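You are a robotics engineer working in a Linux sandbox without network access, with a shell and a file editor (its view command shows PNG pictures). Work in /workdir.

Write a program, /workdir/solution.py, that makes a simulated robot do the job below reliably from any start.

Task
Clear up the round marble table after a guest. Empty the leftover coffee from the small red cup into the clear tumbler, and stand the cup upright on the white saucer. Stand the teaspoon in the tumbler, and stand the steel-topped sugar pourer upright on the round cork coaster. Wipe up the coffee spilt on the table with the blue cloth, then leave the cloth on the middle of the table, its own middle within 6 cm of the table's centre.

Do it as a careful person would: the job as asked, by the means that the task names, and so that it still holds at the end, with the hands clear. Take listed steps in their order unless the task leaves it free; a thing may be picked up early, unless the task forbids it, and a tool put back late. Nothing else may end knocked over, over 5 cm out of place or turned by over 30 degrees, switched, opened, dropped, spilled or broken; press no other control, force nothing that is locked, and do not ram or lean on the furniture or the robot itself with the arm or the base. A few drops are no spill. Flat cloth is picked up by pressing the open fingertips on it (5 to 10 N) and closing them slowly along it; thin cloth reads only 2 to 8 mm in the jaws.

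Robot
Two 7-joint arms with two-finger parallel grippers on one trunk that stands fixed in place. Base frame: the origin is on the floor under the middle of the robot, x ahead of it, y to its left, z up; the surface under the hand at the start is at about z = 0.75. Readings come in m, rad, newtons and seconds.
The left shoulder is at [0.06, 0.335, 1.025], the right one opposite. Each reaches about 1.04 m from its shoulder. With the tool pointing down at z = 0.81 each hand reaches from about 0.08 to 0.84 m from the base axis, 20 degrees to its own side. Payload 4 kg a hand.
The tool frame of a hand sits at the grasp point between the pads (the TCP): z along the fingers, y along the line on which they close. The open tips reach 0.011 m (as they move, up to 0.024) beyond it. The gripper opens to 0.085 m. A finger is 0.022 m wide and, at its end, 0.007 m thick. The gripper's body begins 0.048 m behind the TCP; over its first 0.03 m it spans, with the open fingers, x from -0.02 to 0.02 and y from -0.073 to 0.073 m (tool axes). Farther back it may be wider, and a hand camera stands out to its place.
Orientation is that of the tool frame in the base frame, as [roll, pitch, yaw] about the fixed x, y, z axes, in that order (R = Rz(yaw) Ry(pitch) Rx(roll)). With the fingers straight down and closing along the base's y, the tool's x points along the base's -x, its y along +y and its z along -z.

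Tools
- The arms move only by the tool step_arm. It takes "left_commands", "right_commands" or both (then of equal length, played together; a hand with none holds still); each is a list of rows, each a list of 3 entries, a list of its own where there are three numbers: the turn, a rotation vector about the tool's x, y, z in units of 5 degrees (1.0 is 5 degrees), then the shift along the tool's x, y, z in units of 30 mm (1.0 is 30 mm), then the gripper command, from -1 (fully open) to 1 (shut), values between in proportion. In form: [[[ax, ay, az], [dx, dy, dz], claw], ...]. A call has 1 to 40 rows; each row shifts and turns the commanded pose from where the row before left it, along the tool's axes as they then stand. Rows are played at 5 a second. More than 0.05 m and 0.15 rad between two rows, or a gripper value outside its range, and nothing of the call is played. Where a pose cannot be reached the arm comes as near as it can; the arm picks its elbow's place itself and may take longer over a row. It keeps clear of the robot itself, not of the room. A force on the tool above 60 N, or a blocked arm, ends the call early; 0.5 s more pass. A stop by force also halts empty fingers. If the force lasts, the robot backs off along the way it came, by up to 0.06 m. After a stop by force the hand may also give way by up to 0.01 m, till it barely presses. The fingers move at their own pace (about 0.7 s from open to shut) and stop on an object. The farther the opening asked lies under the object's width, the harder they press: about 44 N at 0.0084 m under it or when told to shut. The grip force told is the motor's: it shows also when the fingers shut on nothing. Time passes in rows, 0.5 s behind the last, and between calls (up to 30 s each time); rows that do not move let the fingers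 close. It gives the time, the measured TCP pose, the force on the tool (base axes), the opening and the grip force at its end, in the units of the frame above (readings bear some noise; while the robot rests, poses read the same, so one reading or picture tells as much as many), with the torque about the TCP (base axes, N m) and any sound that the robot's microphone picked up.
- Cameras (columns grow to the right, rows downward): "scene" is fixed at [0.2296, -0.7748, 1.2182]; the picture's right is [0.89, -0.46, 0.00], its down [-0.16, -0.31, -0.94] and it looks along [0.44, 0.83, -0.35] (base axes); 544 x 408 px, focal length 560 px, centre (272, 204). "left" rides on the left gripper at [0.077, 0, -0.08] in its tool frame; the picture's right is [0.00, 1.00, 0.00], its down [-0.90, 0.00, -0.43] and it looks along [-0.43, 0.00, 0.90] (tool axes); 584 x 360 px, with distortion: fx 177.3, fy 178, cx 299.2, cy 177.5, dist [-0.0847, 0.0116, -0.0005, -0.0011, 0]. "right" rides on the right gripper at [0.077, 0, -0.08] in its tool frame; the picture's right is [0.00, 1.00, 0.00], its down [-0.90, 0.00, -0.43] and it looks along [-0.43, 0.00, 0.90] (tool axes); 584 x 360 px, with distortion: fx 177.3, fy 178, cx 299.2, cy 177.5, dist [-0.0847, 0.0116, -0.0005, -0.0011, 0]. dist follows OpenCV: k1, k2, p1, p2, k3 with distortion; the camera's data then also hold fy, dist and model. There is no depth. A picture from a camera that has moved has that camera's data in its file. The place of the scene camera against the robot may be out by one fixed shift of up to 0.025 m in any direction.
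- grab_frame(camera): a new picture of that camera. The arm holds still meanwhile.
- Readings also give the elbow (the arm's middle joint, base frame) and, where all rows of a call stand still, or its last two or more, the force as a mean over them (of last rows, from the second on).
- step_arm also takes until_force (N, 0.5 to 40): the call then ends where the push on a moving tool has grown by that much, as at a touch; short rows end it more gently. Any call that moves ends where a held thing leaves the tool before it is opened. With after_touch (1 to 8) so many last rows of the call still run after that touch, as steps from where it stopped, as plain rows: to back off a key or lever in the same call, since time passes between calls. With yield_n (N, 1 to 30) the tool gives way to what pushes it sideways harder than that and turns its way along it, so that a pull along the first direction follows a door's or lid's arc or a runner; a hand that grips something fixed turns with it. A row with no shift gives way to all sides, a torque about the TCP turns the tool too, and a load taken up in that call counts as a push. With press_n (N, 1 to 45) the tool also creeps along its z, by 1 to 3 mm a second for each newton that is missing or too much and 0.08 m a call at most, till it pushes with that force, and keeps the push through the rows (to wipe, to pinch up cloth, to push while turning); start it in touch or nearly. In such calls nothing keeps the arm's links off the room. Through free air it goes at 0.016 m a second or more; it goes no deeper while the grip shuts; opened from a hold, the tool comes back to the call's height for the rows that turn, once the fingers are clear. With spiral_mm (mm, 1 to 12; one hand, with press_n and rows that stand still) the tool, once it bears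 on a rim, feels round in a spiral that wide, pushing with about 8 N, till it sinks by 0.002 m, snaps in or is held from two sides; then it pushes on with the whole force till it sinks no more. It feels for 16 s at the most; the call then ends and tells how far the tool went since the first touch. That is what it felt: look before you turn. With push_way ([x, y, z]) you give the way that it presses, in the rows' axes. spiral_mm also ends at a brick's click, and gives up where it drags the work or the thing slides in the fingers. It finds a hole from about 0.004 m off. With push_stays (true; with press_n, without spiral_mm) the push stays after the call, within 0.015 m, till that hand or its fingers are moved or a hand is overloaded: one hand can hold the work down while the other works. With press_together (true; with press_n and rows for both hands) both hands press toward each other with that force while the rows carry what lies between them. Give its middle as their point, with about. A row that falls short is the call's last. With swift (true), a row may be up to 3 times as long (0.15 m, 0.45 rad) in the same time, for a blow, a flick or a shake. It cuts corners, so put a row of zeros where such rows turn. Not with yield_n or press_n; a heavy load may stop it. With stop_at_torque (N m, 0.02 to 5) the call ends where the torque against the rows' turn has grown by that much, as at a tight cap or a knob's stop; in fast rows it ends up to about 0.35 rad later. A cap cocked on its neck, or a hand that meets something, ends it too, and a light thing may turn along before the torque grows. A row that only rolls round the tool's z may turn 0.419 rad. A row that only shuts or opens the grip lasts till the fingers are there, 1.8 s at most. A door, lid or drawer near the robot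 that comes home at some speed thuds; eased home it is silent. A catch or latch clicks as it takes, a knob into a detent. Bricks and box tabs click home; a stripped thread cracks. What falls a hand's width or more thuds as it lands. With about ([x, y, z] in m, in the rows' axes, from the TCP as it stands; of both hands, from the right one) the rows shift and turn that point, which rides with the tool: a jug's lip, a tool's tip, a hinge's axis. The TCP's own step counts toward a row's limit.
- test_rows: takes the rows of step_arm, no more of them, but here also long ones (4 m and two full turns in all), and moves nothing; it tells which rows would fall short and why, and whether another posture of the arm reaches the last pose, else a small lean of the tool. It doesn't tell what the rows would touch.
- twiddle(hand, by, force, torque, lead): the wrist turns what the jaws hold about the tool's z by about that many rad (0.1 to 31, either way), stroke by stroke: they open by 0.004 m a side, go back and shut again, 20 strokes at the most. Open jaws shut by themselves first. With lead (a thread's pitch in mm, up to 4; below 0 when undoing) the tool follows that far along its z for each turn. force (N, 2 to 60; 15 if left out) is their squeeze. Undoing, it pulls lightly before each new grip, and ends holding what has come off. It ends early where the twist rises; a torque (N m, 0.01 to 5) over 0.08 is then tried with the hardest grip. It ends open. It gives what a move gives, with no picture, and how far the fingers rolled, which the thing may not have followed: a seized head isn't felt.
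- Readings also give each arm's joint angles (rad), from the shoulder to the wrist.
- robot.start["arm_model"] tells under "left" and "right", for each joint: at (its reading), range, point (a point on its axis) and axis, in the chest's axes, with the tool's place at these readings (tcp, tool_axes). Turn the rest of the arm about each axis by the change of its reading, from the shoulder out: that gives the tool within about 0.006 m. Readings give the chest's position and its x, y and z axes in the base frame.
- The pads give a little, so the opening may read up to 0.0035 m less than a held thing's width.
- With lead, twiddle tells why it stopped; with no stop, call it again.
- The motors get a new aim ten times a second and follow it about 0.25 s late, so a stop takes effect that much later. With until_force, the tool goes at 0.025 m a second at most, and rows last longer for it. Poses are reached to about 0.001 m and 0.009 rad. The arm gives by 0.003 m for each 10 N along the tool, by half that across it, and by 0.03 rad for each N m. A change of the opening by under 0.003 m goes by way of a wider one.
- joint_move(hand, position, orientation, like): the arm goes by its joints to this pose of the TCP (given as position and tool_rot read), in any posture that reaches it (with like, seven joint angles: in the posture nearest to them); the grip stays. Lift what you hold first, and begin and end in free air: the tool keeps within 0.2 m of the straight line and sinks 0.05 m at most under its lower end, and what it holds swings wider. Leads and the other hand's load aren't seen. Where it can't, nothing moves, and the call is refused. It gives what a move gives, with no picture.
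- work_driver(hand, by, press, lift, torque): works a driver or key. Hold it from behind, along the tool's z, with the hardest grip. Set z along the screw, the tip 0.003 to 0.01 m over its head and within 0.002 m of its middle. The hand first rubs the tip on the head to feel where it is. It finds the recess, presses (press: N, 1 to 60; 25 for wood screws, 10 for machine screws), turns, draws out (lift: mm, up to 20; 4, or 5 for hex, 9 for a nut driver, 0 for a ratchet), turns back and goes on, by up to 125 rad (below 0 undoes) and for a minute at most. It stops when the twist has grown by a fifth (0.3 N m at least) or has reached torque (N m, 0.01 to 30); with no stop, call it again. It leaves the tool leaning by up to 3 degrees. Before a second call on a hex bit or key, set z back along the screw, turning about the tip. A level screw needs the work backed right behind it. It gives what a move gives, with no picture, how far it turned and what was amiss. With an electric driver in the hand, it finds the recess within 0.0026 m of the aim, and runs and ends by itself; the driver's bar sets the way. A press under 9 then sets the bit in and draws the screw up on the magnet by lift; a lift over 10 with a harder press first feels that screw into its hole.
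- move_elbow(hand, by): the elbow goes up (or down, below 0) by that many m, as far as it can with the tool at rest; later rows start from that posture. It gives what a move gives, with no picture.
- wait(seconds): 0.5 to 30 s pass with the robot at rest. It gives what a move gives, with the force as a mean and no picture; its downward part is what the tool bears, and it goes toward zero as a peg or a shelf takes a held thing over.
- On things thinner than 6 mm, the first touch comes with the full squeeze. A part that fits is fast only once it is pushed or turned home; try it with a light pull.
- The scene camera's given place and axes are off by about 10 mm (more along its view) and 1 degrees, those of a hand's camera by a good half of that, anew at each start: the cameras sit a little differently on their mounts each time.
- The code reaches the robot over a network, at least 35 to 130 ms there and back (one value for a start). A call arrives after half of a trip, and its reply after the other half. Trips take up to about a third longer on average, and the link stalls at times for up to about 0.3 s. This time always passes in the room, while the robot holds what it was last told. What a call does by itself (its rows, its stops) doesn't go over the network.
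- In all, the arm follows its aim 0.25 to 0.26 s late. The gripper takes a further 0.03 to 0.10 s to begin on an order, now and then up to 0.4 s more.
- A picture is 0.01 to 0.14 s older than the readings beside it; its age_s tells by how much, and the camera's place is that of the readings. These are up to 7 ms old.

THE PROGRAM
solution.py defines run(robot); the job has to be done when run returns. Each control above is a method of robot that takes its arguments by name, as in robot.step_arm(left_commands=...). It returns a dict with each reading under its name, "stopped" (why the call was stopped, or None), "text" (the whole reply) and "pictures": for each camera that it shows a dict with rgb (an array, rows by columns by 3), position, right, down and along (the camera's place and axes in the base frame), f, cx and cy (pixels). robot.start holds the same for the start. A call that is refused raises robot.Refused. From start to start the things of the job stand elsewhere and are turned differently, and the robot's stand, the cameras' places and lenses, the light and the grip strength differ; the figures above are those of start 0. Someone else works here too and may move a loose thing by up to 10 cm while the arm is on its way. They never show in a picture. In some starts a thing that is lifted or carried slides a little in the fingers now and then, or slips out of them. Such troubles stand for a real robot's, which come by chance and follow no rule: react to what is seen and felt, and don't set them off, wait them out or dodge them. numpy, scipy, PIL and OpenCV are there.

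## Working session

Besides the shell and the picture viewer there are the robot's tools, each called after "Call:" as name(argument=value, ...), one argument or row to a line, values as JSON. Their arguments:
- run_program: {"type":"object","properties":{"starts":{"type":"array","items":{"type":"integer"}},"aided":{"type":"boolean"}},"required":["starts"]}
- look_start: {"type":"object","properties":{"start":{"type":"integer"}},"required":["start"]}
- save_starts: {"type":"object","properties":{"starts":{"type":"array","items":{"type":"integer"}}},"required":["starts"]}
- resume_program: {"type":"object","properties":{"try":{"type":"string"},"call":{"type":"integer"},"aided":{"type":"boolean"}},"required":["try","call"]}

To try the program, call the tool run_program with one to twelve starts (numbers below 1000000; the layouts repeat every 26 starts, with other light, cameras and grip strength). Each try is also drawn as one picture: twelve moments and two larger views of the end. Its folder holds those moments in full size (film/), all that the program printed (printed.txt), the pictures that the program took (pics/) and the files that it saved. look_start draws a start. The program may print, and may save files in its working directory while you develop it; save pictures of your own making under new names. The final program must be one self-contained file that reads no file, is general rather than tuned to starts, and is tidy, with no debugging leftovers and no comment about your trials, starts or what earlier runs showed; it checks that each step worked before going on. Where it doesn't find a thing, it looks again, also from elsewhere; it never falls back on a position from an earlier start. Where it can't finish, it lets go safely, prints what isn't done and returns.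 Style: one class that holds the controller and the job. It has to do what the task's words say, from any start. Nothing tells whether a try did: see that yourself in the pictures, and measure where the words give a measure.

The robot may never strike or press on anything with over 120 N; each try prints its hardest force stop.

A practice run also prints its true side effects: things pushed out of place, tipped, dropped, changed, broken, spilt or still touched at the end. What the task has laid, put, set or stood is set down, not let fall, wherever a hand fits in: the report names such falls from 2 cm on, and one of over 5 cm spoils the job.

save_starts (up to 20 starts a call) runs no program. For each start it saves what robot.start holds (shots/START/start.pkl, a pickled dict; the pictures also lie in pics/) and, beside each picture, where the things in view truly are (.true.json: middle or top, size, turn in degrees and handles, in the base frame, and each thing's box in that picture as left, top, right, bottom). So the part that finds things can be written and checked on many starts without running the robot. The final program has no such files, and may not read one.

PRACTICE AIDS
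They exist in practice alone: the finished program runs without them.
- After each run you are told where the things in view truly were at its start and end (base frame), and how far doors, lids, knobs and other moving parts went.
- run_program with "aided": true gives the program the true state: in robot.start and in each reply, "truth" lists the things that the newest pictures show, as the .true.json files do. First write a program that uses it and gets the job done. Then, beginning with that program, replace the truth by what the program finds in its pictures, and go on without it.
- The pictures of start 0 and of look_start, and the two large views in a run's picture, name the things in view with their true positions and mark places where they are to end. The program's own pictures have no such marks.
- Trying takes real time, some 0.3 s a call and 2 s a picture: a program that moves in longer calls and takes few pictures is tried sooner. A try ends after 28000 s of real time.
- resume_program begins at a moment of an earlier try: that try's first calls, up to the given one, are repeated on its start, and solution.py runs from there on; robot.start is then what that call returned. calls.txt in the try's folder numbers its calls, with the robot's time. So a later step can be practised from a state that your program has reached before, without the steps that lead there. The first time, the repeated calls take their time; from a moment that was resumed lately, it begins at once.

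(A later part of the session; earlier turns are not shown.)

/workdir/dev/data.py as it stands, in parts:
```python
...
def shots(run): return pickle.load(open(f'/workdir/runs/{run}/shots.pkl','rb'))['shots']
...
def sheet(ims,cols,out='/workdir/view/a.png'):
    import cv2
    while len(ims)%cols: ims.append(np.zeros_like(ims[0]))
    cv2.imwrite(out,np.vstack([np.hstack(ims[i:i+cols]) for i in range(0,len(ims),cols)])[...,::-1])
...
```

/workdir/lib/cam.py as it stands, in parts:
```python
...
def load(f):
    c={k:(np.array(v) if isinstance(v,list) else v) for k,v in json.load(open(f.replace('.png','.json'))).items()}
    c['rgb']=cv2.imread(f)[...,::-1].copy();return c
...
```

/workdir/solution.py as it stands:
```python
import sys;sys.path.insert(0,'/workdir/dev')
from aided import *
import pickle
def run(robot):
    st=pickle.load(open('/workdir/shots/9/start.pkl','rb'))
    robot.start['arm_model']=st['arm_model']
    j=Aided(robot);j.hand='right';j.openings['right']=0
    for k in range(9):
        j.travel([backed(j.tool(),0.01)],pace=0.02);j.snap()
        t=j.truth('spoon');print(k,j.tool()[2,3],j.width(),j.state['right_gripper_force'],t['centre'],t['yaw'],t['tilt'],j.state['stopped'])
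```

```bash
cd /workdir; cat dev/aided.py; cat dev/data.py; cat dev/fake.py; cat /tmp/t2.py; cat /tmp/short.sh; cat tools/log.sh
```

```text
"""Dev only: perception replaced by the truth."""
import sys,time,pickle
sys.path.insert(0,'/workdir/dev')
import numpy as np
from clear import *
np.set_printoptions(precision=3,suppress=True,linewidth=200)
NAMES={'espresso cup':'cup','tumbler':'tumbler','saucer':'saucer','teaspoon':'spoon','sugar pourer':'pourer','coaster':'coaster','microfibre cloth':'cloth'}
def frame_of(t):
    n=NAMES[t['name']]
    if n=='cloth':
        c=np.array(t['corners']);e=[c[1]-c[0]+c[2]-c[3],c[2]-c[1]+c[3]-c[0]];e=max(e,key=np.linalg.norm)
        return pose([*t['centre'][:2],TABLE_Z],turn(azimuth_of(e)*Z))
    c=np.array(t['centre'])-(n=='cup')*.012*heading(t['yaw']*DEG)
    return pose([*c[:2],t['foot_top_z'][0] if n in('cup','pourer') else TABLE_Z],turn((t['yaw']*DEG if n in('cup','spoon') else 0)*Z))
class Logged:
    """Robot wrapper that logs calls and keeps the pictures with the truth."""
    def __init__(s,robot,owner=None):
        s.robot=robot;s.start=robot.start;s.Refused=robot.Refused;s.f=open('log.txt','w');s.shots=[];s.state=robot.start;s.n=0;s.owner=owner
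    def log(s,*a): print(*a,file=s.f,flush=True)
    def __getattr__(s,name):
        def call(**kw):
            s.n+=1
            try: r=getattr(s.robot,name)(**kw)
            except s.Refused as e:
                s.log(s.n,name,'REFUSED',e);raise
            who='<'.join(sys._getframe(i).f_code.co_name for i in range(2,6) if sys._getframe(i).f_code.co_name not in('travel','<lambda>','attempt','run','<listcomp>'))
            if name=='grab_frame':
                o=s.owner
                s.shots.append(dict(n=s.n,who=who,camera=kw['camera'],pic=r['pictures'][kw['camera']],truth=r.get('truth'),state={k:v for k,v in s.state.items() if k not in('pictures','truth','arm_model')},load=o.load,hold=o.hold,things=dict(o.things),hand=o.hand,centre=o.centre))
                s.log(s.n,'picture',kw['camera'],who,[(t['name'].split()[-1],t.get('centre'),t.get('yaw'),t.get('tilt')) for t in r.get('truth') or [] if t['name'] in NAMES and s.changed(t)])
                return r
            s.state=r;h=kw.get('hand') or ('left' if 'left_commands' in kw else 'right' if 'right_commands' in kw else s.owner.hand)
            s.log(s.n,name,h,len(kw.get(h+'_commands',[])),who,{k:v for k,v in kw.items() if k in('until_force','press_n')},'t',r['time_s'],'p',r[h+'_position'],'F',r[h+'_wrist_force'],'w',r[h+'_gripper_width'],r[h+'_gripper_force'],'q',np.round(r[h+'_joint angles'],2),(r['stopped'] or '')[:70],[l for l in r['text'].split('\n') if not l.startswith(('left','right','chest','time','stopped'))] or '')
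            return r
        return call
    seen=None
    def changed(s,t):
        if s.seen is None: s.seen={}
        k=(t.get('centre'),t.get('yaw'),t.get('tilt'));c=s.seen.get(t['name'])!=k;s.seen[t['name']]=k;return c
    def save(s):
        pickle.dump(dict(start=s.start,shots=s.shots),open('shots.pkl','wb'))
class Verbose:
    def say(s,*a): s.robot.log('   ',*a)
    def plan(s,stages,near=None):
        t=time.process_time()
        try: r=super().plan(stages,near)
        except RuntimeError:
            s.say('PLAN FAILED',[x.options.__qualname__.split('.')[1] for x in stages]);raise
        s.say('plan',[x.options.__qualname__.split('.')[1] for x in stages],r.hand,'cost %.2f'%r.cost,'entry' if r.entry else 'direct','cpu %.1f'%(time.process_time()-t),[(round(azimuth_of(l[-1][:,2] if abs(l[-1][2,2])<.999 else l[-1][:,0])/DEG),round(np.arccos(np.clip(-l[-1][2,2],-1,1))/DEG)) for l in r.legs])
        # clearance and joint margin of the first leg
        arm=s.arms[r.hand];q=np.array([r.entry[1] if r.entry else s.joints(r.hand)]);P=r.entry[0] if r.entry else s.tool(r.hand)
        hold=s.hold if s.load else np.eye(4);room=np.inf;Q=[]
        for g in r.legs[0]:
            sh,sp=gap(P,g)
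            for k in range(1,9):
                q,_=inverse(arm,q,advanced(P,sh*k/8,sp*k/8)[None],3);Q.append(q[0]);room=np.minimum(room,s.clearances(r.hand,q,stages[0],hold[None])[0])
            P=g
        names=['wall','other','own','post']+[n for n in s.things if n not in (stages[0].load,*stages[0].ignore)]+['table']
        Q=np.array(Q);m=np.minimum(Q-arm.low,arm.high-Q).min(0)
        s.say('      room',{n:int(v*1000) for n,v in zip(names,room) if v<.03},'margin',{j+1:round(float(v),2) for j,v in enumerate(m) if v<.3})
        return r
class Aided(Verbose,TableClearer):
    def __init__(s,robot):
        super().__init__(Logged(robot,s));s.T={};s.note(robot.start)
    def note(s,r):
        for t in r.get('truth') or []: s.T[t['name']]=t
    def snap(s,*cams):
        for c in cams or (s.hand,): s.note(s.robot.grab_frame(camera=c))
    def truth(s,name): return next(t for t in s.T.values() if NAMES.get(t['name'])==name)
    def survey(s):
        s.centre=np.array(s.T['round marble table']['top'])
        for t in s.T.values():
            if t['name'] in NAMES: s.things[NAMES[t['name']]]=frame_of(t)
        s.things['tissue box']=pose(s.centre+[0.247,0,0],np.eye(3))
        a=np.linspace(0,6.28,40);s.spill=s.centre+[-.28,-.045,0]+heading(a)*[.045,.05,0]
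    def look_over(s):
        s.travel([raised(s.tool(),FREE_Z)]);s.snap(s.hand,'scene')
        for n in s.things:
            if n in NAMES.values(): s.things[n]=frame_of(s.truth(n))
    def find(s,name):
        s.snap();s.things[name]=frame_of(s.truth(name))
    def cup_is_empty(s): s.snap();return True
    def check_seated(s,name,base): s.snap();s.say('seated',s.truth(name),s.truth(base)['centre'])
    def check_spoon(s):
        s.snap();t=s.truth('spoon');s.say('spoon',t,s.truth('tumbler')['centre'])
        if t['centre'][2]<.79: raise RuntimeError('spoon not in tumbler')
        del s.things['spoon'];c=s.things['tumbler'][:3,3];d=np.array(t['centre'])-c;a=azimuth_of(d)
        s.things['standing spoon']=pose(c+.03*heading(a),turn(a*Z))
        s.travel([raised(s.tool(),FREE_Z)]);s.snap()
    def check_wiped(s):
        s.move([raised(s.tool(),FREE_Z)]);s.snap(s.hand,'scene');s.say('cloth',s.truth('cloth'),s.centre)
    def grip(s,name,*a,**k):
        if name!='cloth': s.snap()
        super().grip(name,*a,**k)
    def set_down(s,above,down):
        s.move([above],**s.gait());s.snap();super().set_down(above,down)
def run(robot):
    j=Aided(robot)
    try: j.run()
    finally: j.robot.save()
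"""Dev only: load saved pictures with truth."""
import pickle,glob,sys,numpy as np
sys.path.insert(0,'/workdir/dev')
NAMES={'espresso cup':'cup','tumbler':'tumbler','saucer':'saucer','teaspoon':'spoon','sugar pourer':'pourer','coaster':'coaster','microfibre cloth':'cloth','round marble table':'table'}
SURVEYS=[1,2,3,5,6,7,8,9,10,11,12]
def survey(s):
    sh=pickle.load(open(f'/workdir/runs/009_start{s}/shots.pkl','rb'));T={}
    for c,g,st in sh:
        for t in g['truth']:
            if t['name'] in NAMES: T[NAMES[t['name']]]=t
    return [(c,g['pictures'][c],st) for c,g,st in sh if c!='scene'],T
def clearer(s):
    import clear
    class R: start=pickle.load(open(f'/workdir/shots/{s%26}/start.pkl','rb'))
    return clear.TableClearer(R)
def views_of(j,V):
    out=[]
    for c,p,st in V:
        j.state=st;out.append(j.view_of(c,p))
    return out
def shots(run): return pickle.load(open(f'/workdir/runs/{run}/shots.pkl','rb'))['shots']
_cal={}
def calibrated(s):
    V,T=survey(s);j=clearer(s);W=views_of(j,V);j.find_table(W[:2]);j.calibrate(W);return j,views_of(j,V),T
def true_of(sh):
    return {NAMES[t['name']]:t for t in sh['truth'] if t['name'] in NAMES}
def crop(v,P,lines,size=300,span=0.09,gain=None):
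    import cv2
    from clear import project
    c=project(v,np.array(P));d=np.linalg.norm(np.array(P)-v.position);half=span/d*177*1.05;k=size/2/half
    M=np.array([[k,0,size/2-k*c[0]],[0,k,size/2-k*c[1]]],float)
    im=cv2.warpAffine(v.rgb,M,(size,size),flags=cv2.INTER_CUBIC);im=(im/np.percentile(v.rgb.reshape(-1,3),90,axis=0)*210).clip(0,255).astype(np.uint8)
    for L in lines:
        for p in project(v,L).reshape(-1,2)@M[:,:2].T+M[:,2]: cv2.circle(im,(int(p[0]*8),int(p[1]*8)),8,(0,255,0),-1,cv2.LINE_AA,3)
    return im
def sheet(ims,cols,out='/workdir/view/a.png'):
    import cv2
    while len(ims)%cols: ims.append(np.zeros_like(ims[0]))
    cv2.imwrite(out,np.vstack([np.hstack(ims[i:i+cols]) for i in range(0,len(ims),cols)])[...,::-1])
def all_surveys():
    import os
    f='/tmp/cal.pkl'
    if not os.path.exists(f):
        out={}
        for s in SURVEYS:
            j,W,T=calibrated(s);out[s]=(j.centre,j.mounts)
        pickle.dump(out,open(f,'wb'))
    cal=pickle.load(open(f,'rb'))
    for s in SURVEYS:
        V,T=survey(s);j=clearer(s);j.centre,j.mounts=cal[s];yield s,j,[j.read(v) for v in views_of(j,V)],T
"""Dev only: a kinematic stand-in for the robot, to test the planner."""
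import sys,pickle,copy,os,io,contextlib
sys.path.insert(0,'/workdir/dev');sys.path.insert(0,'/workdir/tools')
from aided import *
from truth import truth
class Fake:
    class Refused(Exception): pass
    def __init__(s,n,jit=0,seed=0):
        s.start=pickle.load(open(f'/workdir/shots/{n}/start.pkl','rb'));s.T=truth(n)
        rng=np.random.default_rng(seed)
        if jit:
            C=np.array(s.T['round marble table']['top'])
            R={'espresso cup':.045,'tumbler':.04,'saucer':.075,'teaspoon':.06,'sugar pourer':.034,'coaster':.05}
            for k in ('espresso cup','teaspoon'): s.T[k]['yaw']=rng.uniform(-180,180)
            for k in rng.permutation(list(R))[:jit]:
                for _ in range(100):
                    p=np.array(s.T[k]['centre'])+rng.uniform(.03,.1)*heading(rng.uniform(0,6.3))
                    ok=np.linalg.norm((p-C)[:2])<.385-R[k] and all(np.linalg.norm((p-s.T[o]['centre'])[:2])>R[k]+R[o]+.02 for o in R if o!=k)
                    ok=ok and box_distances(p*[1,1,0],np.array([(C[0]+.247,C[1],0,.06,.115,0,1),(C[0]-.177,C[1]+.147,-.75,.09,.08,0,1),(C[0]-.28,C[1]-.045,0,0,0,.06,1)])).min()>R[k]+.02
                    if ok: s.T[k]['centre']=list(p);break
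        s.start['truth']=list(s.T.values())
        s.st={k:v for k,v in s.start.items() if k not in('pictures','truth','arm_model')};s.st['text']=''
        s.arms={h:arm_chain(s.start['arm_model'][h],np.array(s.start['chest position'])) for h in SIDE}
    def put(s,h,q):
        T=forward(s.arms[h],q)[0][0];s.st=dict(s.st)
        s.st[h+'_joint angles']=list(q[0]);s.st[h+'_position']=list(T[:3,3].round(4));s.st[h+'_tool_rot']=list(Rotation.from_matrix(T[:3,:3]).as_euler('xyz'))
    def step_arm(s,**kw):
        h='left' if 'left_commands' in kw else 'right';q=np.array([s.st[h+'_joint angles']]);T=forward(s.arms[h],q)[0][0]
        for r,d,c in kw[h+'_commands']:
            assert np.linalg.norm(d)*.03<=.05 and np.linalg.norm(r)*5*DEG<=.15 and -1<=c<=1
            T=T@pose(np.array(d)*.03,turn(np.array(r)*5*DEG));q,e=inverse(s.arms[h],q,T[None],3);q=np.clip(q,s.arms[h].low,s.arms[h].high)
        s.put(h,q);s.st['time_s']=round(s.st['time_s']+.2*len(kw[h+'_commands'])+.6,1)
        who=[sys._getframe(i).f_code.co_name for i in range(2,8)]
        s.st['stopped']='touch' if 'until_force' in kw and 'pick_round' not in who else None
        w=(1-c)/2*WIDE;s.st[h+'_gripper_width']=w if w>0 else (.008 if 'clear_spoon' in who or 'clear_spill' in who else .06)
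        return s.st
    def joint_move(s,hand,position,orientation,like):
        q,e=inverse(s.arms[hand],np.array([like]),pose(np.array(position),Rotation.from_euler('xyz',orientation).as_matrix())[None],20);s.put(hand,q);s.st['time_s']+=5;s.st['stopped']=None;return s.st
    def wait(s,seconds): return s.st
    def grab_frame(s,camera): return {'pictures':{camera:None},'truth':list(s.T.values())}
class Dry(Aided):
    def check_seated(s,name,base): pass
    def check_spoon(s):
        a=azimuth_of(-s.things.pop('spoon')[:,0]);s.things['standing spoon']=pose(s.things['tumbler'][:3,3]+.03*heading(a),turn(a*Z))
    def check_wiped(s): s.say('cloth off',np.linalg.norm(s.things['cloth'][:2,3]-s.centre[:2]).round(3))
    def attempt(s,e):
        try: e();return True
        except RuntimeError as x:
            s.say('TROUBLE',x);s.load=None;return False
if __name__=='__main__':
    os.makedirs('/tmp/fake%d'%os.getpid(),exist_ok=True);os.chdir('/tmp/fake%d'%os.getpid())
    jit=int(sys.argv[1])
    for a in sys.argv[2:]:
        n=int(a);f=Fake(n%13,jit,n);j=Dry(f);j.run()
        print('== start',n,'time',f.st['time_s'])
        for l in open('log.txt'):
            if l.startswith('  '): print(l.rstrip()[:200])
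import sys,time;sys.path.insert(0,'/workdir/dev')
from data import *
from clear import *
from aided import frame_of
np.set_printoptions(precision=1,suppress=True,linewidth=200)
names=sys.argv[1].split(',');res={n:[] for n in names}
for s,j,W,T in all_surveys():
    W=[W[k] for k in (0,1,2,3,4,6,7,8)]
    F={n:frame_of(t) for n,t in T.items() if n!='table'};F['tissue box']=pose(np.array(T['table']['top'])+[.247,0,0],np.eye(3))
    g=level_grid(j.centre,.39,.006).reshape(-1,3);g=g[np.linalg.norm(g-j.centre,axis=1)<.385]
    for n in names:
        t=time.time();L=PATTERNS[n];f,sc=best_fit(W,L,g);dt=time.time()-t
        P=F[n][:3,3]+F[n][:3,:3]@L.origin
        f2,sc2=best_fit(W,L,g[np.linalg.norm(g-P,axis=1)>(.03 if n!='tissue box' else .06)])
        if n=='cup': h,hs=best_fit(W,PATTERNS['cup handle'],f[None,:3,3]);f=h
        e=(f[:2,3]-F[n][:2,3])*1000;dy=wrapped(azimuth_of(f[:,0])-azimuth_of(F[n][:,0]))/DEG
        near=min(F,key=lambda m:np.linalg.norm(F[m][:3,3]-f2[:3,3]))
        res[n].append('%d: e(%.1f %.1f) y%.0f s%.2f%s/%.2f@%s%d %.1fs'%(s,*e,dy,sc,' h%.2f'%hs if n=='cup' else '',sc2,near[:3],np.linalg.norm(F[near][:3,3]-f2[:3,3])*100,dt))
for n in names: print(n);print('  '+' | '.join(res[n]))
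sed "s/'//g" | awk '/room/{printf "%s\n",$0;next} /plan/{printf "%s",$2;for(i=1;i<=NF;i++) if($i=="cost") printf " %s",$(i+1);next} {print}' | grep -v "room {} margin {\(4: 0.[23][0-9]*\)\?}" | grep -v "room {tumbler: \(14\|25\)} margin {}" | grep -v "is cleared" | tr -s ' ' | cut -c1-170
#!/bin/bash
# usage: log.sh run pattern
grep -E "$2" /workdir/runs/$1/log.txt | sed "s/'//g; s/ q \[[^]]*\]//; s/step_arm //; s/play<//; s/ {}//; s/: the force on the tool changed.*/ TOUCH/" | cut -c1-${3:-200}
```

```bash
cd /workdir; export OMP_NUM_THREADS=1; cat > /tmp/t3.py <<'E'
import sys;sys.path.insert(0,'/workdir/dev')
from data import *
import cv2
sh=shots('010_start5')
ims=[]
for i,s in enumerate(sh):
    print(i,s['camera'],s['who'],s['load'])
    if s['camera']!='scene':
        im=cv2.resize(s['pic']['rgb'],(438,270)).copy();cv2.putText(im,'%d %s'%(i,s['who'][:34]),(3,14),0,.45,(255,255,0),1);ims.append(im)
sheet(ims,4)
print(sh[0]['pic'].keys())
E
python /tmp/t3.py; ls runs; ls shots
```

```text
0 right snap<find<approach<pick_round None
1 right snap<grip<pick_round<clear_cup None
2 right snap<find<approach<pour cup
3 right snap<cup_is_empty<pour<clear_cup cup
4 right snap<find<approach<stand_on cup
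5 right snap<set_down<stand_on<clear_cup cup
6 right snap<check_seated<stand_on<clear_cup None
7 right snap<find<approach<clear_spoon None
8 right snap<grip<clear_spoon None
9 right snap<look_over<recover None
10 scene snap<look_over<recover None
11 right snap<find<approach<clear_spoon None
12 right snap<grip<clear_spoon None
13 right snap<find<approach<clear_spoon spoon
14 right snap<check_spoon<clear_spoon None
15 right snap<check_spoon<clear_spoon None
16 left snap<find<approach<pick_round None
17 left snap<grip<pick_round<clear_pourer None
18 left snap<find<approach<stand_on pourer
19 left snap<set_down<stand_on<clear_pourer pourer
20 left snap<check_seated<stand_on<clear_pourer None
21 left snap<find<approach<clear_spill None
22 left snap<check_wiped<clear_spill None
23 scene snap<check_wiped<clear_spill None
dict_keys(['position', 'right', 'down', 'along', 'f', 'cx', 'cy', 'fy', 'dist', 'model', 'age_s', 'rgb'])
002_start0
003_start0
004_start0
005_start0
006_start0
007_start0
007_start4
008_start0
008_start2
008_start4
009_start1
009_start10
009_start11
009_start12
009_start2
009_start3
009_start5
009_start6
009_start7
009_start8
009_start9
010_start0
010_start4
010_start5
010_start9
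011_start9
0
1
10
11
12
2
3
4
5
6
7
8
9
```

View /workdir/view/a.png

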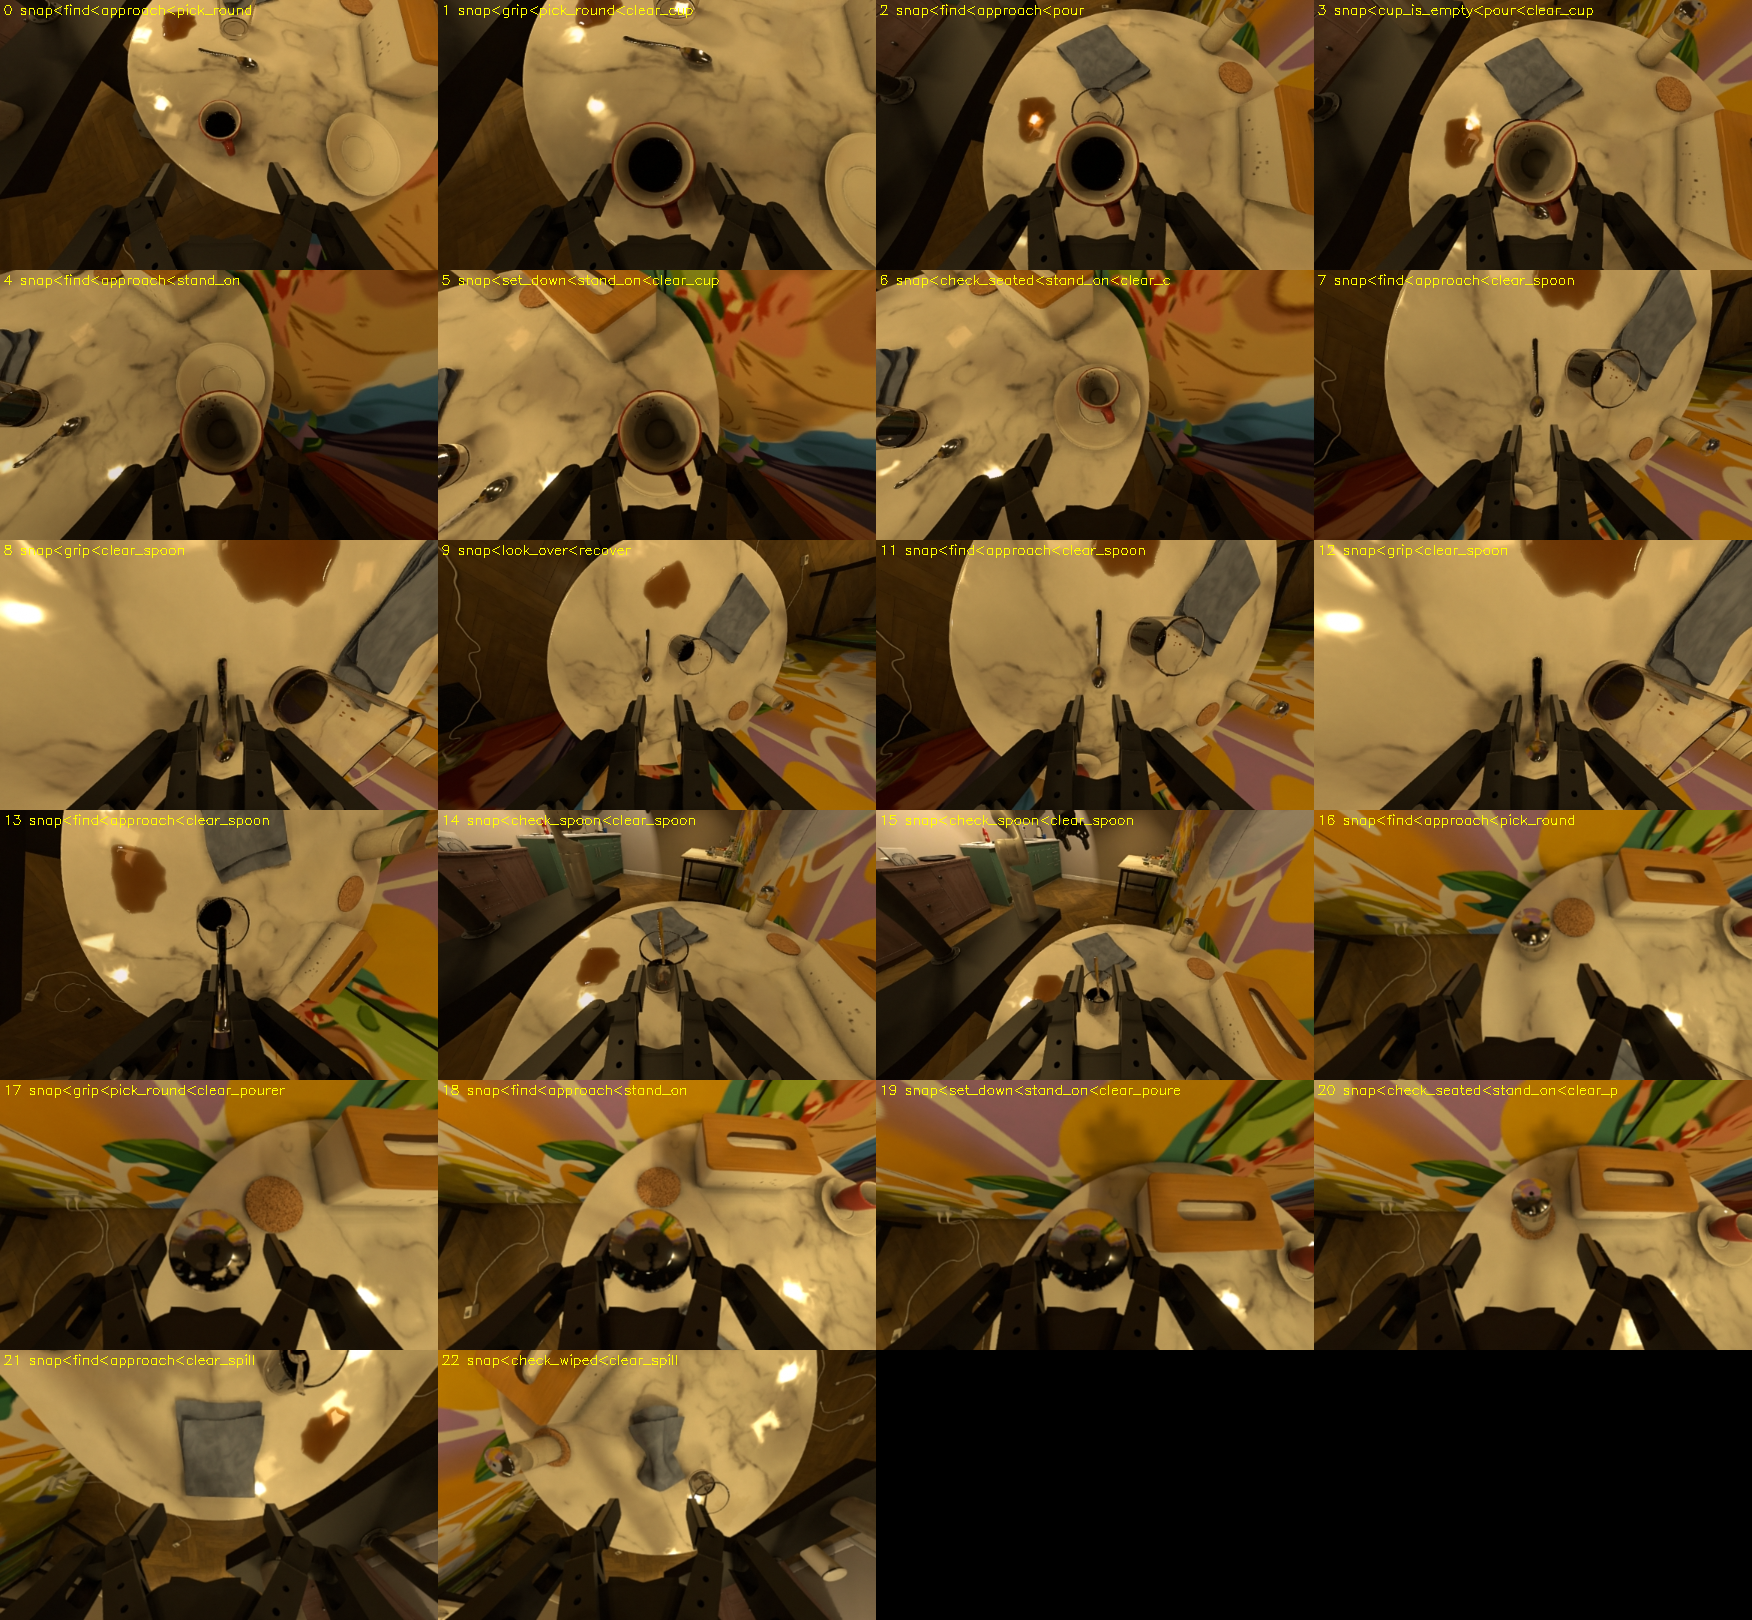

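```bash
cd /workdir; ls runs/009_start1 runs/010_start4; cat runs/009_start1/calls.txt | cut -c1-200 | head -30; grep -n "spoon" runs/010_start4/log.txt | sed "s/'//g; s/ q \[[^]]*\]//; s/step_arm //; s/play<//; s/ {}//" | cut -c1-230 | head -30; ls dev tools /tmp/*.py
```

```text
runs/009_start1:
calls.txt
film
film.png
pics
printed.txt
shots.pkl
solution.py

runs/010_start4:
calls.txt
film
film.png
log.txt
pics
printed.txt
shots.pkl
solution.py
1 2.9 s step_arm
2 3.0 s grab_frame
3 5.5 s step_arm
4 5.6 s grab_frame
5 7.4 s step_arm
6 7.4 s grab_frame
7 12.1 s joint_move
8 12.1 s grab_frame
9 15.0 s step_arm
10 15.1 s grab_frame
11 17.6 s step_arm
12 17.7 s grab_frame
13 20.8 s step_arm
14 20.9 s grab_frame
15 25.8 s joint_move
16 25.9 s grab_frame
7:5 picture right snap<find<approach<pick_round [(cup, [0.56, -0.219, 0.778], 151.0, 0), (tumbler, [0.525, 0.02, 0.796], 153.0, 0), (saucer, [0.736, -0.184, 0.76], -169.0, 0), (teaspoon, [0.384, -0.136, 0.757], -163.0, 0), (pourer
34:    plan [grasping_spoon, dipping, leaving] right cost 3.11 entry cpu 1.1 [(17, 0), (120, 73), (120, 73)]
37:28 joint_move right 0 swing<begin<approach<clear_spoon t 80.4 p [0.3689, -0.1404, 1.0004] F [0.2, -0.2, 0.3] w 0.085 0.0  
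38:29 right 1 set_fingers<approach<clear_spoon t 81.8 p [0.3685, -0.1406, 0.9997] F [0.2, -0.1, 1.1] w 0.0282 0.1  
40:31 picture right snap<find<approach<clear_spoon []
41:32 right 5 move<clear_spoon t 84.5 p [0.4089, -0.1296, 0.7894] F [-0.1, 0.1, 1.0] w 0.0282 0.1  
42:33 right 7 touch<clear_spoon {until_force: 3} t 86.4 p [0.407, -0.1292, 0.7738] F [1.1, 0.0, 1.1] w 0.0282 0.0 stopped in row 7 (right hand): the force on the tool changed by as muc 
43:34 right 1 clear_spoon t 87.2 p [0.407, -0.1292, 0.7738] F [0.6, 0.3, -0.5] w 0.0282 0.0  
44:35 picture right snap<grip<clear_spoon []
46:37 right 8 move<clear_spoon t 90.5 p [0.407, -0.1281, 0.863] F [0.5, -0.5, -1.1] w 0.0079 24.0  
50:39 picture right snap<find<approach<clear_spoon [(teaspoon, [0.551, -0.024, 0.92], -59.0, 4)]
51:40 right 20 move<clear_spoon t 101.1 p [0.523, 0.0231, 0.8835] F [-0.4, 0.5, 0.4] w 0.0079 23.9  
52:41 right 8 touch<clear_spoon {until_force: 3} t 103.4 p [0.5253, 0.0209, 0.8579] F [-0.3, -0.2, -0.2] w 0.0079 24.2 stopped in row 8 (right hand): the force on the tool changed by as muc 
53:42 right 1 set_fingers<release<clear_spoon t 104.4 p [0.5252, 0.0212, 0.858] F [0.0, -0.7, 0.3] w 0.0276 0.1  
55:44 picture right snap<check_spoon<clear_spoon [(teaspoon, [0.519, 0.031, 0.817], -56.0, 54)]
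56:    spoon {name: teaspoon, centre: [0.519, 0.031, 0.817], size: [0.14, 0.029, 0.014], yaw: -56.0, tilt: 54, foot_top_z: [0.757, 0.878], handles: [[0.512, 0.041, 0.833]]} [0.525, 0.02, 0.796]
57:45 right 3 check_spoon<clear_spoon t 107.9 p [0.5737, -0.0614, 0.9991] F [-0.2, 0.7, 0.5] w 0.0276 0.0  
58:46 picture right snap<check_spoon<clear_spoon []
83:          room {standing spoon: 27} margin
98:          room {tumbler: 7, pourer: 18, coaster: 27, standing spoon: 28} margin
/tmp/dbg.py
/tmp/t.py
/tmp/t1.py
/tmp/t2.py
/tmp/t3.py

dev:
__pycache__
aided.py
build.sh
clear.py
data.py
fake.py
part_head.py
part_job.py
part_plan.py
part_see.py
part_vis.py

tools:
lay.py
log.sh
mont.py
truth.py
```

```bash
cd /workdir; cat runs/009_start1/solution.py; for r in 007_start4 008_start4; do ls runs/$r; done; grep -n -i "spoon" runs/008_start4/printed.txt runs/007_start4/printed.txt | cut -c1-260 | head -24; cat runs/008_start4/calls.txt | head -30
```

```text
import sys;sys.path.insert(0,'/workdir/lib')
from base import *
def run(robot):
    b=B(robot);T=b.T
    for c in ('left','right','scene'): b.shots.append((c,{'pictures':{c:robot.start['pictures'][c]},'truth':robot.start['truth']},{k:v for k,v in robot.start.items() if k!='pictures'}))
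    C=np.array(T['round marble table']['top'])
    for h,sg in (('right',-1),('left',1)):
        b.go(h,C+[-0.2,sg*0.1,0.27],ori(-sg*90,15),v=.045,w=.145);b.snap(h)
        b.go(h,C+[-0.04,sg*0.2,0.23],ori(-sg*10,35),v=.045,w=.145);b.snap(h)
        b.go(h,C+[-0.25,sg*0.12,0.22],ori(0,40),v=.045,w=.145);b.snap(h)
        R=ori(-sg*25,35)
        t=b.r['time_s'];q=b.r[h+'_joint angles']
        b.r=robot.joint_move(hand=h,position=[0.3,sg*0.42,1.05],orientation=list(Rot.from_matrix(R).as_euler('xyz')),like=[0.,-0.3,0,2.2,0,0.6,0.])
        print('JM',b.r['time_s']-t,q,b.r[h+'_joint angles'],b.pose(h)[0],b.r['stopped'],[l for l in b.r['text'].split('\n') if not l.startswith(('left_','right_','chest','time'))]);b.snap(h)
    b.save()
calls.txt
film
film.png
pics
printed.txt
shots.pkl
solution.py
calls.txt
film
film.png
pics
printed.txt
solution.py
runs/008_start4/printed.txt:2:   SPOON start [-0.0491  0.1202 -0.2935] [0.384, -0.136, 0.757] -163.0 0 [0.75, 0.764] 0.0851 0.1
runs/008_start4/printed.txt:6:   SPOON at 0.10 [-0.0105 -0.0032 -0.1182] [0.384, -0.136, 0.757] -163.0 0 [0.75, 0.764] 0.0298 0.0
runs/008_start4/printed.txt:8:   SPOON at 0.03 [-0.0107 -0.0032 -0.0473] [0.384, -0.136, 0.757] -163.0 0 [0.75, 0.764] 0.0298 0.0
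runs/008_start4/printed.txt:15:   SPOON up4 [-0.0088 -0.0027 -0.0575] [0.385, -0.137, 0.757] -163.0 0 [0.75, 0.764] 0.0001 19.4
runs/008_start4/printed.txt:21:   SPOON end [-0.0099  0.     -0.1125] [0.385, -0.134, 0.757] -163.0 18 [0.746, 0.769] 0.03 0.1
runs/008_start4/printed.txt:25:   SPOON at 0.10 [-0.0206 -0.0068 -0.1184] [0.385, -0.134, 0.757] -163.0 18 [0.746, 0.769] 0.03 0.0
runs/008_start4/printed.txt:27:   SPOON at 0.03 [-0.0213 -0.0071 -0.05  ] [0.385, -0.134, 0.757] -163.0 18 [0.746, 0.769] 0.03 0.0
runs/008_start4/printed.txt:34:   SPOON up4 [-0.0211 -0.0057 -0.0203] [0.385, -0.136, 0.796] -154.0 92 [0.775, 0.817] 0.0027 18.5
runs/008_start4/printed.txt:38:   SPOON turned [-0.028  -0.0081  0.0017] [0.386, -0.136, 0.973] -149.0 85 [0.91, 1.037] 0.0027 19.0
runs/008_start4/printed.txt:43:   SPOON end [-0.0175 -0.0101 -0.1181] [0.389, -0.142, 0.757] -147.0 18 [0.746, 0.769] 0.0302 0.1
runs/008_start4/printed.txt:47:   SPOON at 0.10 [-0.0101 -0.007  -0.1194] [0.389, -0.142, 0.757] -147.0 18 [0.746, 0.769] 0.0302 0.0
runs/008_start4/printed.txt:49:   SPOON at 0.03 [-0.0069 -0.0047 -0.0486] [0.389, -0.142, 0.757] -147.0 18 [0.746, 0.769] 0.0302 0.1
runs/008_start4/printed.txt:56:   SPOON up4 [-0.0104 -0.0066 -0.017 ] [0.389, -0.142, 0.797] -146.0 16 [0.785, 0.808] 0.0088 23.5
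runs/008_start4/printed.txt:60:   SPOON turned [-0.0184 -0.0111 -0.0029] [0.387, -0.143, 0.964] -145.0 49 [0.906, 1.023] 0.0088 23.9
runs/008_start4/printed.txt:65:   SPOON end [-0.0156 -0.0113 -0.1155] [0.39, -0.15, 0.757] -129.0 18 [0.746, 0.769] 0.0304 0.1
runs/008_start4/printed.txt:69:   SPOON at 0.10 [-0.0002  0.0016 -0.1191] [0.39, -0.15, 0.757] -129.0 18 [0.746, 0.769] 0.0304 0.0
runs/008_start4/printed.txt:71:   SPOON at 0.03 [-0.0017 -0.0013 -0.0499] [0.39, -0.15, 0.757] -129.0 18 [0.746, 0.769] 0.0304 0.0
runs/008_start4/printed.txt:78:   SPOON up4 [ 0.0001  0.001  -0.0178] [0.39, -0.151, 0.796] -127.0 18 [0.785, 0.808] 0.0076 24.4
runs/008_start4/printed.txt:82:   SPOON turned [-0.0083 -0.0106 -0.0113] [0.387, -0.154, 0.963] -126.0 54 [0.901, 1.025] 0.0076 24.0
runs/008_start4/printed.txt:87:   SPOON end [-0.0031  0.     -0.1166] [0.388, -0.151, 0.757] -127.0 18 [0.746, 0.769] 0.0301 0.0
runs/008_start4/printed.txt:91:   SPOON at 0.10 [-0.0122 -0.0148 -0.1192] [0.388, -0.151, 0.757] -127.0 18 [0.746, 0.769] 0.0301 0.0
runs/008_start4/printed.txt:93:   SPOON at 0.03 [-0.013  -0.0168 -0.0495] [0.388, -0.151, 0.757] -127.0 18 [0.746, 0.769] 0.0301 0.0
runs/008_start4/printed.txt:100:   SPOON up4 [-0.0119 -0.016  -0.0202] [0.391, -0.153, 0.796] -117.0 95 [0.775, 0.817] 0.0026 18.8
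runs/008_start4/printed.txt:104:   SPOON turned [-0.0166 -0.0229  0.0033] [0.392, -0.152, 0.976] -110.0 85 [0.91, 1.042] 0.0026 19.1
1 3.2 s step_arm
2 3.2 s grab_frame
3 4.6 s step_arm
4 7.1 s step_arm
5 7.2 s grab_frame
6 8.1 s step_arm
7 8.2 s grab_frame
8 8.9 s step_arm
9 10.5 s step_arm
10 11.2 s step_arm
11 12.4 s step_arm
12 14.4 s step_arm
13 17.0 s wait
14 17.0 s grab_frame
15 18.6 s step_arm
16 21.1 s wait
17 23.1 s step_arm
18 25.7 s step_arm
19 26.8 s step_arm
20 26.9 s grab_frame
21 27.6 s step_arm
22 28.4 s step_arm
23 28.4 s grab_frame
24 29.4 s step_arm
25 29.4 s grab_frame
26 30.2 s step_arm
27 31.5 s step_arm
28 32.3 s step_arm
29 33.4 s step_arm
30 35.0 s step_arm
```

```bash
cd /workdir; cat runs/007_start4/solution.py | head -70; cut -c1-200 runs/007_start4/printed.txt | head -20; python - <<'E'
import pickle,numpy as np
sh=pickle.load(open('/workdir/runs/007_start4/shots.pkl','rb'))
for c,g,st in sh:
    t=[t for t in g['truth'] if t['name']=='teaspoon']
    print(c,st['time_s'],st['right_position'],t and (t[0]['centre'],t[0]['yaw'],t[0]['tilt']))
E
```

```text
import sys;sys.path.insert(0,'/workdir/lib')
from base import *
def run(robot):
    b=B(robot);T=b.T
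    C=lambda n:np.array(T[n]['centre'])
    def tell(): b.snap('right');t=T['teaspoon'];print('   SPOON',t['centre'],t['yaw'],t['tilt'],t['foot_top_z'],t['handles'])
    b.go('right',[0.45,-0.25,1.05],ori(90,0)); 
    for s,dz,n in ((-.04,0.001,1),(-.04,0.001,5),(-.03,.001,5),(-.02,.001,5)):
        print('=====',s,dz,n)
        b.grip('right',0.03)
        sp=C('teaspoon');yaw=T['teaspoon']['yaw']
        R=ori(yaw+180,0);g=sp+s*u(yaw);g[2]=0.776
        b.go('right',g+Z*0.1,R);b.go('right',g+Z*0.01,R)
        b.go('right',g-Z*0.02,R,v=0.003,until_force=3)
        b.go('right',b.pose('right')[0]+Z*dz,R)
        b.grip('right',0.0,n);b.wait('right');tell();g=b.pose('right')[0]
        b.go('right',g+Z*0.01,v=0.005);b.wait('right',2);tell()
        b.go('right',g+Z*0.04,v=0.015);b.wait('right',3);tell()
        b.go('right',g+Z*0.1,v=0.03);b.wait('right',3);tell()
        b.go('right',g+Z*0.002,v=0.02);b.grip('right',0.03,3);b.go('right',g+Z*0.1);tell()
    b.save()
right t 3.2 p [ 0.4507 -0.2497  1.0499] err [ 0.0007  0.0003 -0.0001] [-0.0046 -0.002  -0.0038] F [0.4, -0.9, -0.3] M [0.0, 0.0, 0.0] w 0.0851 0.1  q [-0.019, 0.243, -0.279, 1.576, 0.066, 1.337, 1.299
===== -0.04 0.001 1
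right grip 0.03 -> 0.0298 0.0 F [-1.1, -0.6, 0.3] [0.4505, -0.2497, 1.0506] None
right t 7.0 p [ 0.4216 -0.1237  0.8761] err [-0.0007  0.0006  0.0001] [0.0006 0.005  0.0033] F [0.8, 0.2, 1.6] M [-0.03, 0.02, -0.05] w 0.0298 0.1  q [0.463, 0.468, -0.072, 1.857, 0.044, 0.824, -0.257
right t 8.2 p [ 0.4213 -0.1228  0.7847] err [-0.001   0.0015 -0.0013] [-0.0016 -0.     -0.0017] F [-0.4, 0.4, 0.1] M [0.02, 0.03, -0.02] w 0.0298 0.1  q [0.476, 0.642, -0.056, 1.948, 0.058, 0.552, -0.
right t 10.0 p [ 0.4218 -0.1251  0.7737] err [-0.0005 -0.0008  0.0177] [-0.0036 -0.002  -0.0017] F [-0.3, 0.3, 0.3] M [0.02, 0.02, 0.0] w 0.0298 0.1 stopped in row 6 (right hand): the force on the too
right t 10.7 p [ 0.4218 -0.1251  0.7737] err [ 0.     0.    -0.001] [-0.0036 -0.003  -0.0017] F [0.5, -0.4, 0.1] M [-0.02, 0.01, 0.0] w 0.0298 0.1  q [0.473, 0.665, -0.052, 1.958, 0.061, 0.515, -0.272
right grip 0.0 -> 0.0 18.9 F [-1.3, 0.7, 0.0] [0.4219, -0.1251, 0.774] None
wait [-0.2, 0.0, -0.3] [0.01, 0.01, 0.02] 0.0
   SPOON [0.418, -0.209, 0.757] -172.0 0 [0.75, 0.764] [[0.438, -0.206, 0.757]]
right t 14.6 p [ 0.4214 -0.125   0.7846] err [-0.0006 -0.0001  0.0006] [ 0.    -0.002 -0.   ] F [-0.2, 0.2, 0.5] M [-0.03, -0.03, -0.01] w 0.0 19.2  q [0.482, 0.644, -0.049, 1.95, 0.063, 0.553, -0.279
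wait [0.8, 0.0, 0.2] [0.02, 0.02, 0.01] 0.0
   SPOON [0.418, -0.209, 0.757] -172.0 0 [0.75, 0.764] [[0.438, -0.206, 0.757]]
right t 18.1 p [ 0.4229 -0.1252  0.8143] err [ 0.0009 -0.0003  0.0003] [ 0.    -0.002 -0.   ] F [0.5, 0.8, 0.0] M [0.0, 0.01, 0.0] w 0.0 18.8  q [0.475, 0.581, -0.056, 1.925, 0.058, 0.637, -0.272] []
wait [0.3, 0.3, 0.9] [-0.02, -0.03, 0.03] 0.0
   SPOON [0.418, -0.209, 0.757] -172.0 0 [0.75, 0.764] [[0.438, -0.206, 0.757]]
right t 22.9 p [ 0.4212 -0.124   0.8746] err [-0.0008  0.0009  0.0006] [-0.    -0.002 -0.002] F [-0.3, 0.1, 0.4] M [0.04, -0.04, -0.01] w 0.0 18.9  q [0.469, 0.468, -0.066, 1.866, 0.045, 0.81, -0.267]
wait [-0.2, 0.6, 0.2] [0.0, -0.01, -0.01] 0.0
   SPOON [0.418, -0.209, 0.757] -172.0 0 [0.75, 0.764] [[0.438, -0.206, 0.757]]
right t 28.1 p [ 0.422  -0.1256  0.7755] err [ 0.     -0.0007 -0.0005] [-0.     0.002  0.   ] F [0.1, -0.1, 0.1] M [-0.04, 0.0, 0.03] w 0.0 19.0  q [0.48, 0.665, -0.047, 1.951, 0.065, 0.531, -0.279] [
right 13.4 [0.422, -0.1249, 0.774] ([0.418, -0.209, 0.757], -172.0, 0)
right 17.1 [0.4214, -0.1251, 0.7844] ([0.418, -0.209, 0.757], -172.0, 0)
right 21.7 [0.4229, -0.1252, 0.8139] ([0.418, -0.209, 0.757], -172.0, 0)
right 26.4 [0.4211, -0.1239, 0.8742] ([0.418, -0.209, 0.757], -172.0, 0)
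right 30.9 [0.4214, -0.1266, 0.8751] ([0.418, -0.209, 0.757], -172.0, 0)
right 45.3 [0.4581, -0.2025, 0.7743] ([0.419, -0.209, 0.757], -172.0, 0)
right 49.0 [0.4578, -0.2026, 0.7837] ([0.418, -0.208, 0.763], -172.0, 5)
right 53.8 [0.4589, -0.201, 0.8139] ([0.42, -0.207, 0.792], -172.0, 6)
right 58.7 [0.4572, -0.2022, 0.866] ([0.454, -0.228, 0.758], -166.0, 176)
right 63.4 [0.4597, -0.2028, 0.8743] ([0.455, -0.23, 0.758], -170.0, 176)
right 77.2 [0.4833, -0.2256, 0.7745] ([0.455, -0.23, 0.758], -171.0, 176)
right 80.9 [0.4833, -0.2253, 0.7849] ([0.455, -0.23, 0.768], -170.0, 175)
right 85.5 [0.4823, -0.2263, 0.8156] ([0.454, -0.231, 0.798], -170.0, 174)
right 90.0 [0.4839, -0.2249, 0.8724] ([0.456, -0.23, 0.852], -170.0, 171)
right 94.5 [0.4835, -0.2268, 0.875] ([0.457, -0.231, 0.758], -170.0, 176)
right 108.5 [0.4764, -0.2265, 0.7744] ([0.457, -0.23, 0.758], -169.0, 176)
right 112.2 [0.4758, -0.2264, 0.7843] ([0.456, -0.23, 0.768], -169.0, 176)
right 117.0 [0.4762, -0.2269, 0.8143] ([0.457, -0.23, 0.798], -170.0, 176)
right 121.8 [0.4771, -0.2266, 0.8761] ([0.457, -0.23, 0.859], -170.0, 175)
right 126.2 [0.475, -0.2257, 0.8753] ([0.456, -0.23, 0.758], -170.0, 176)
```

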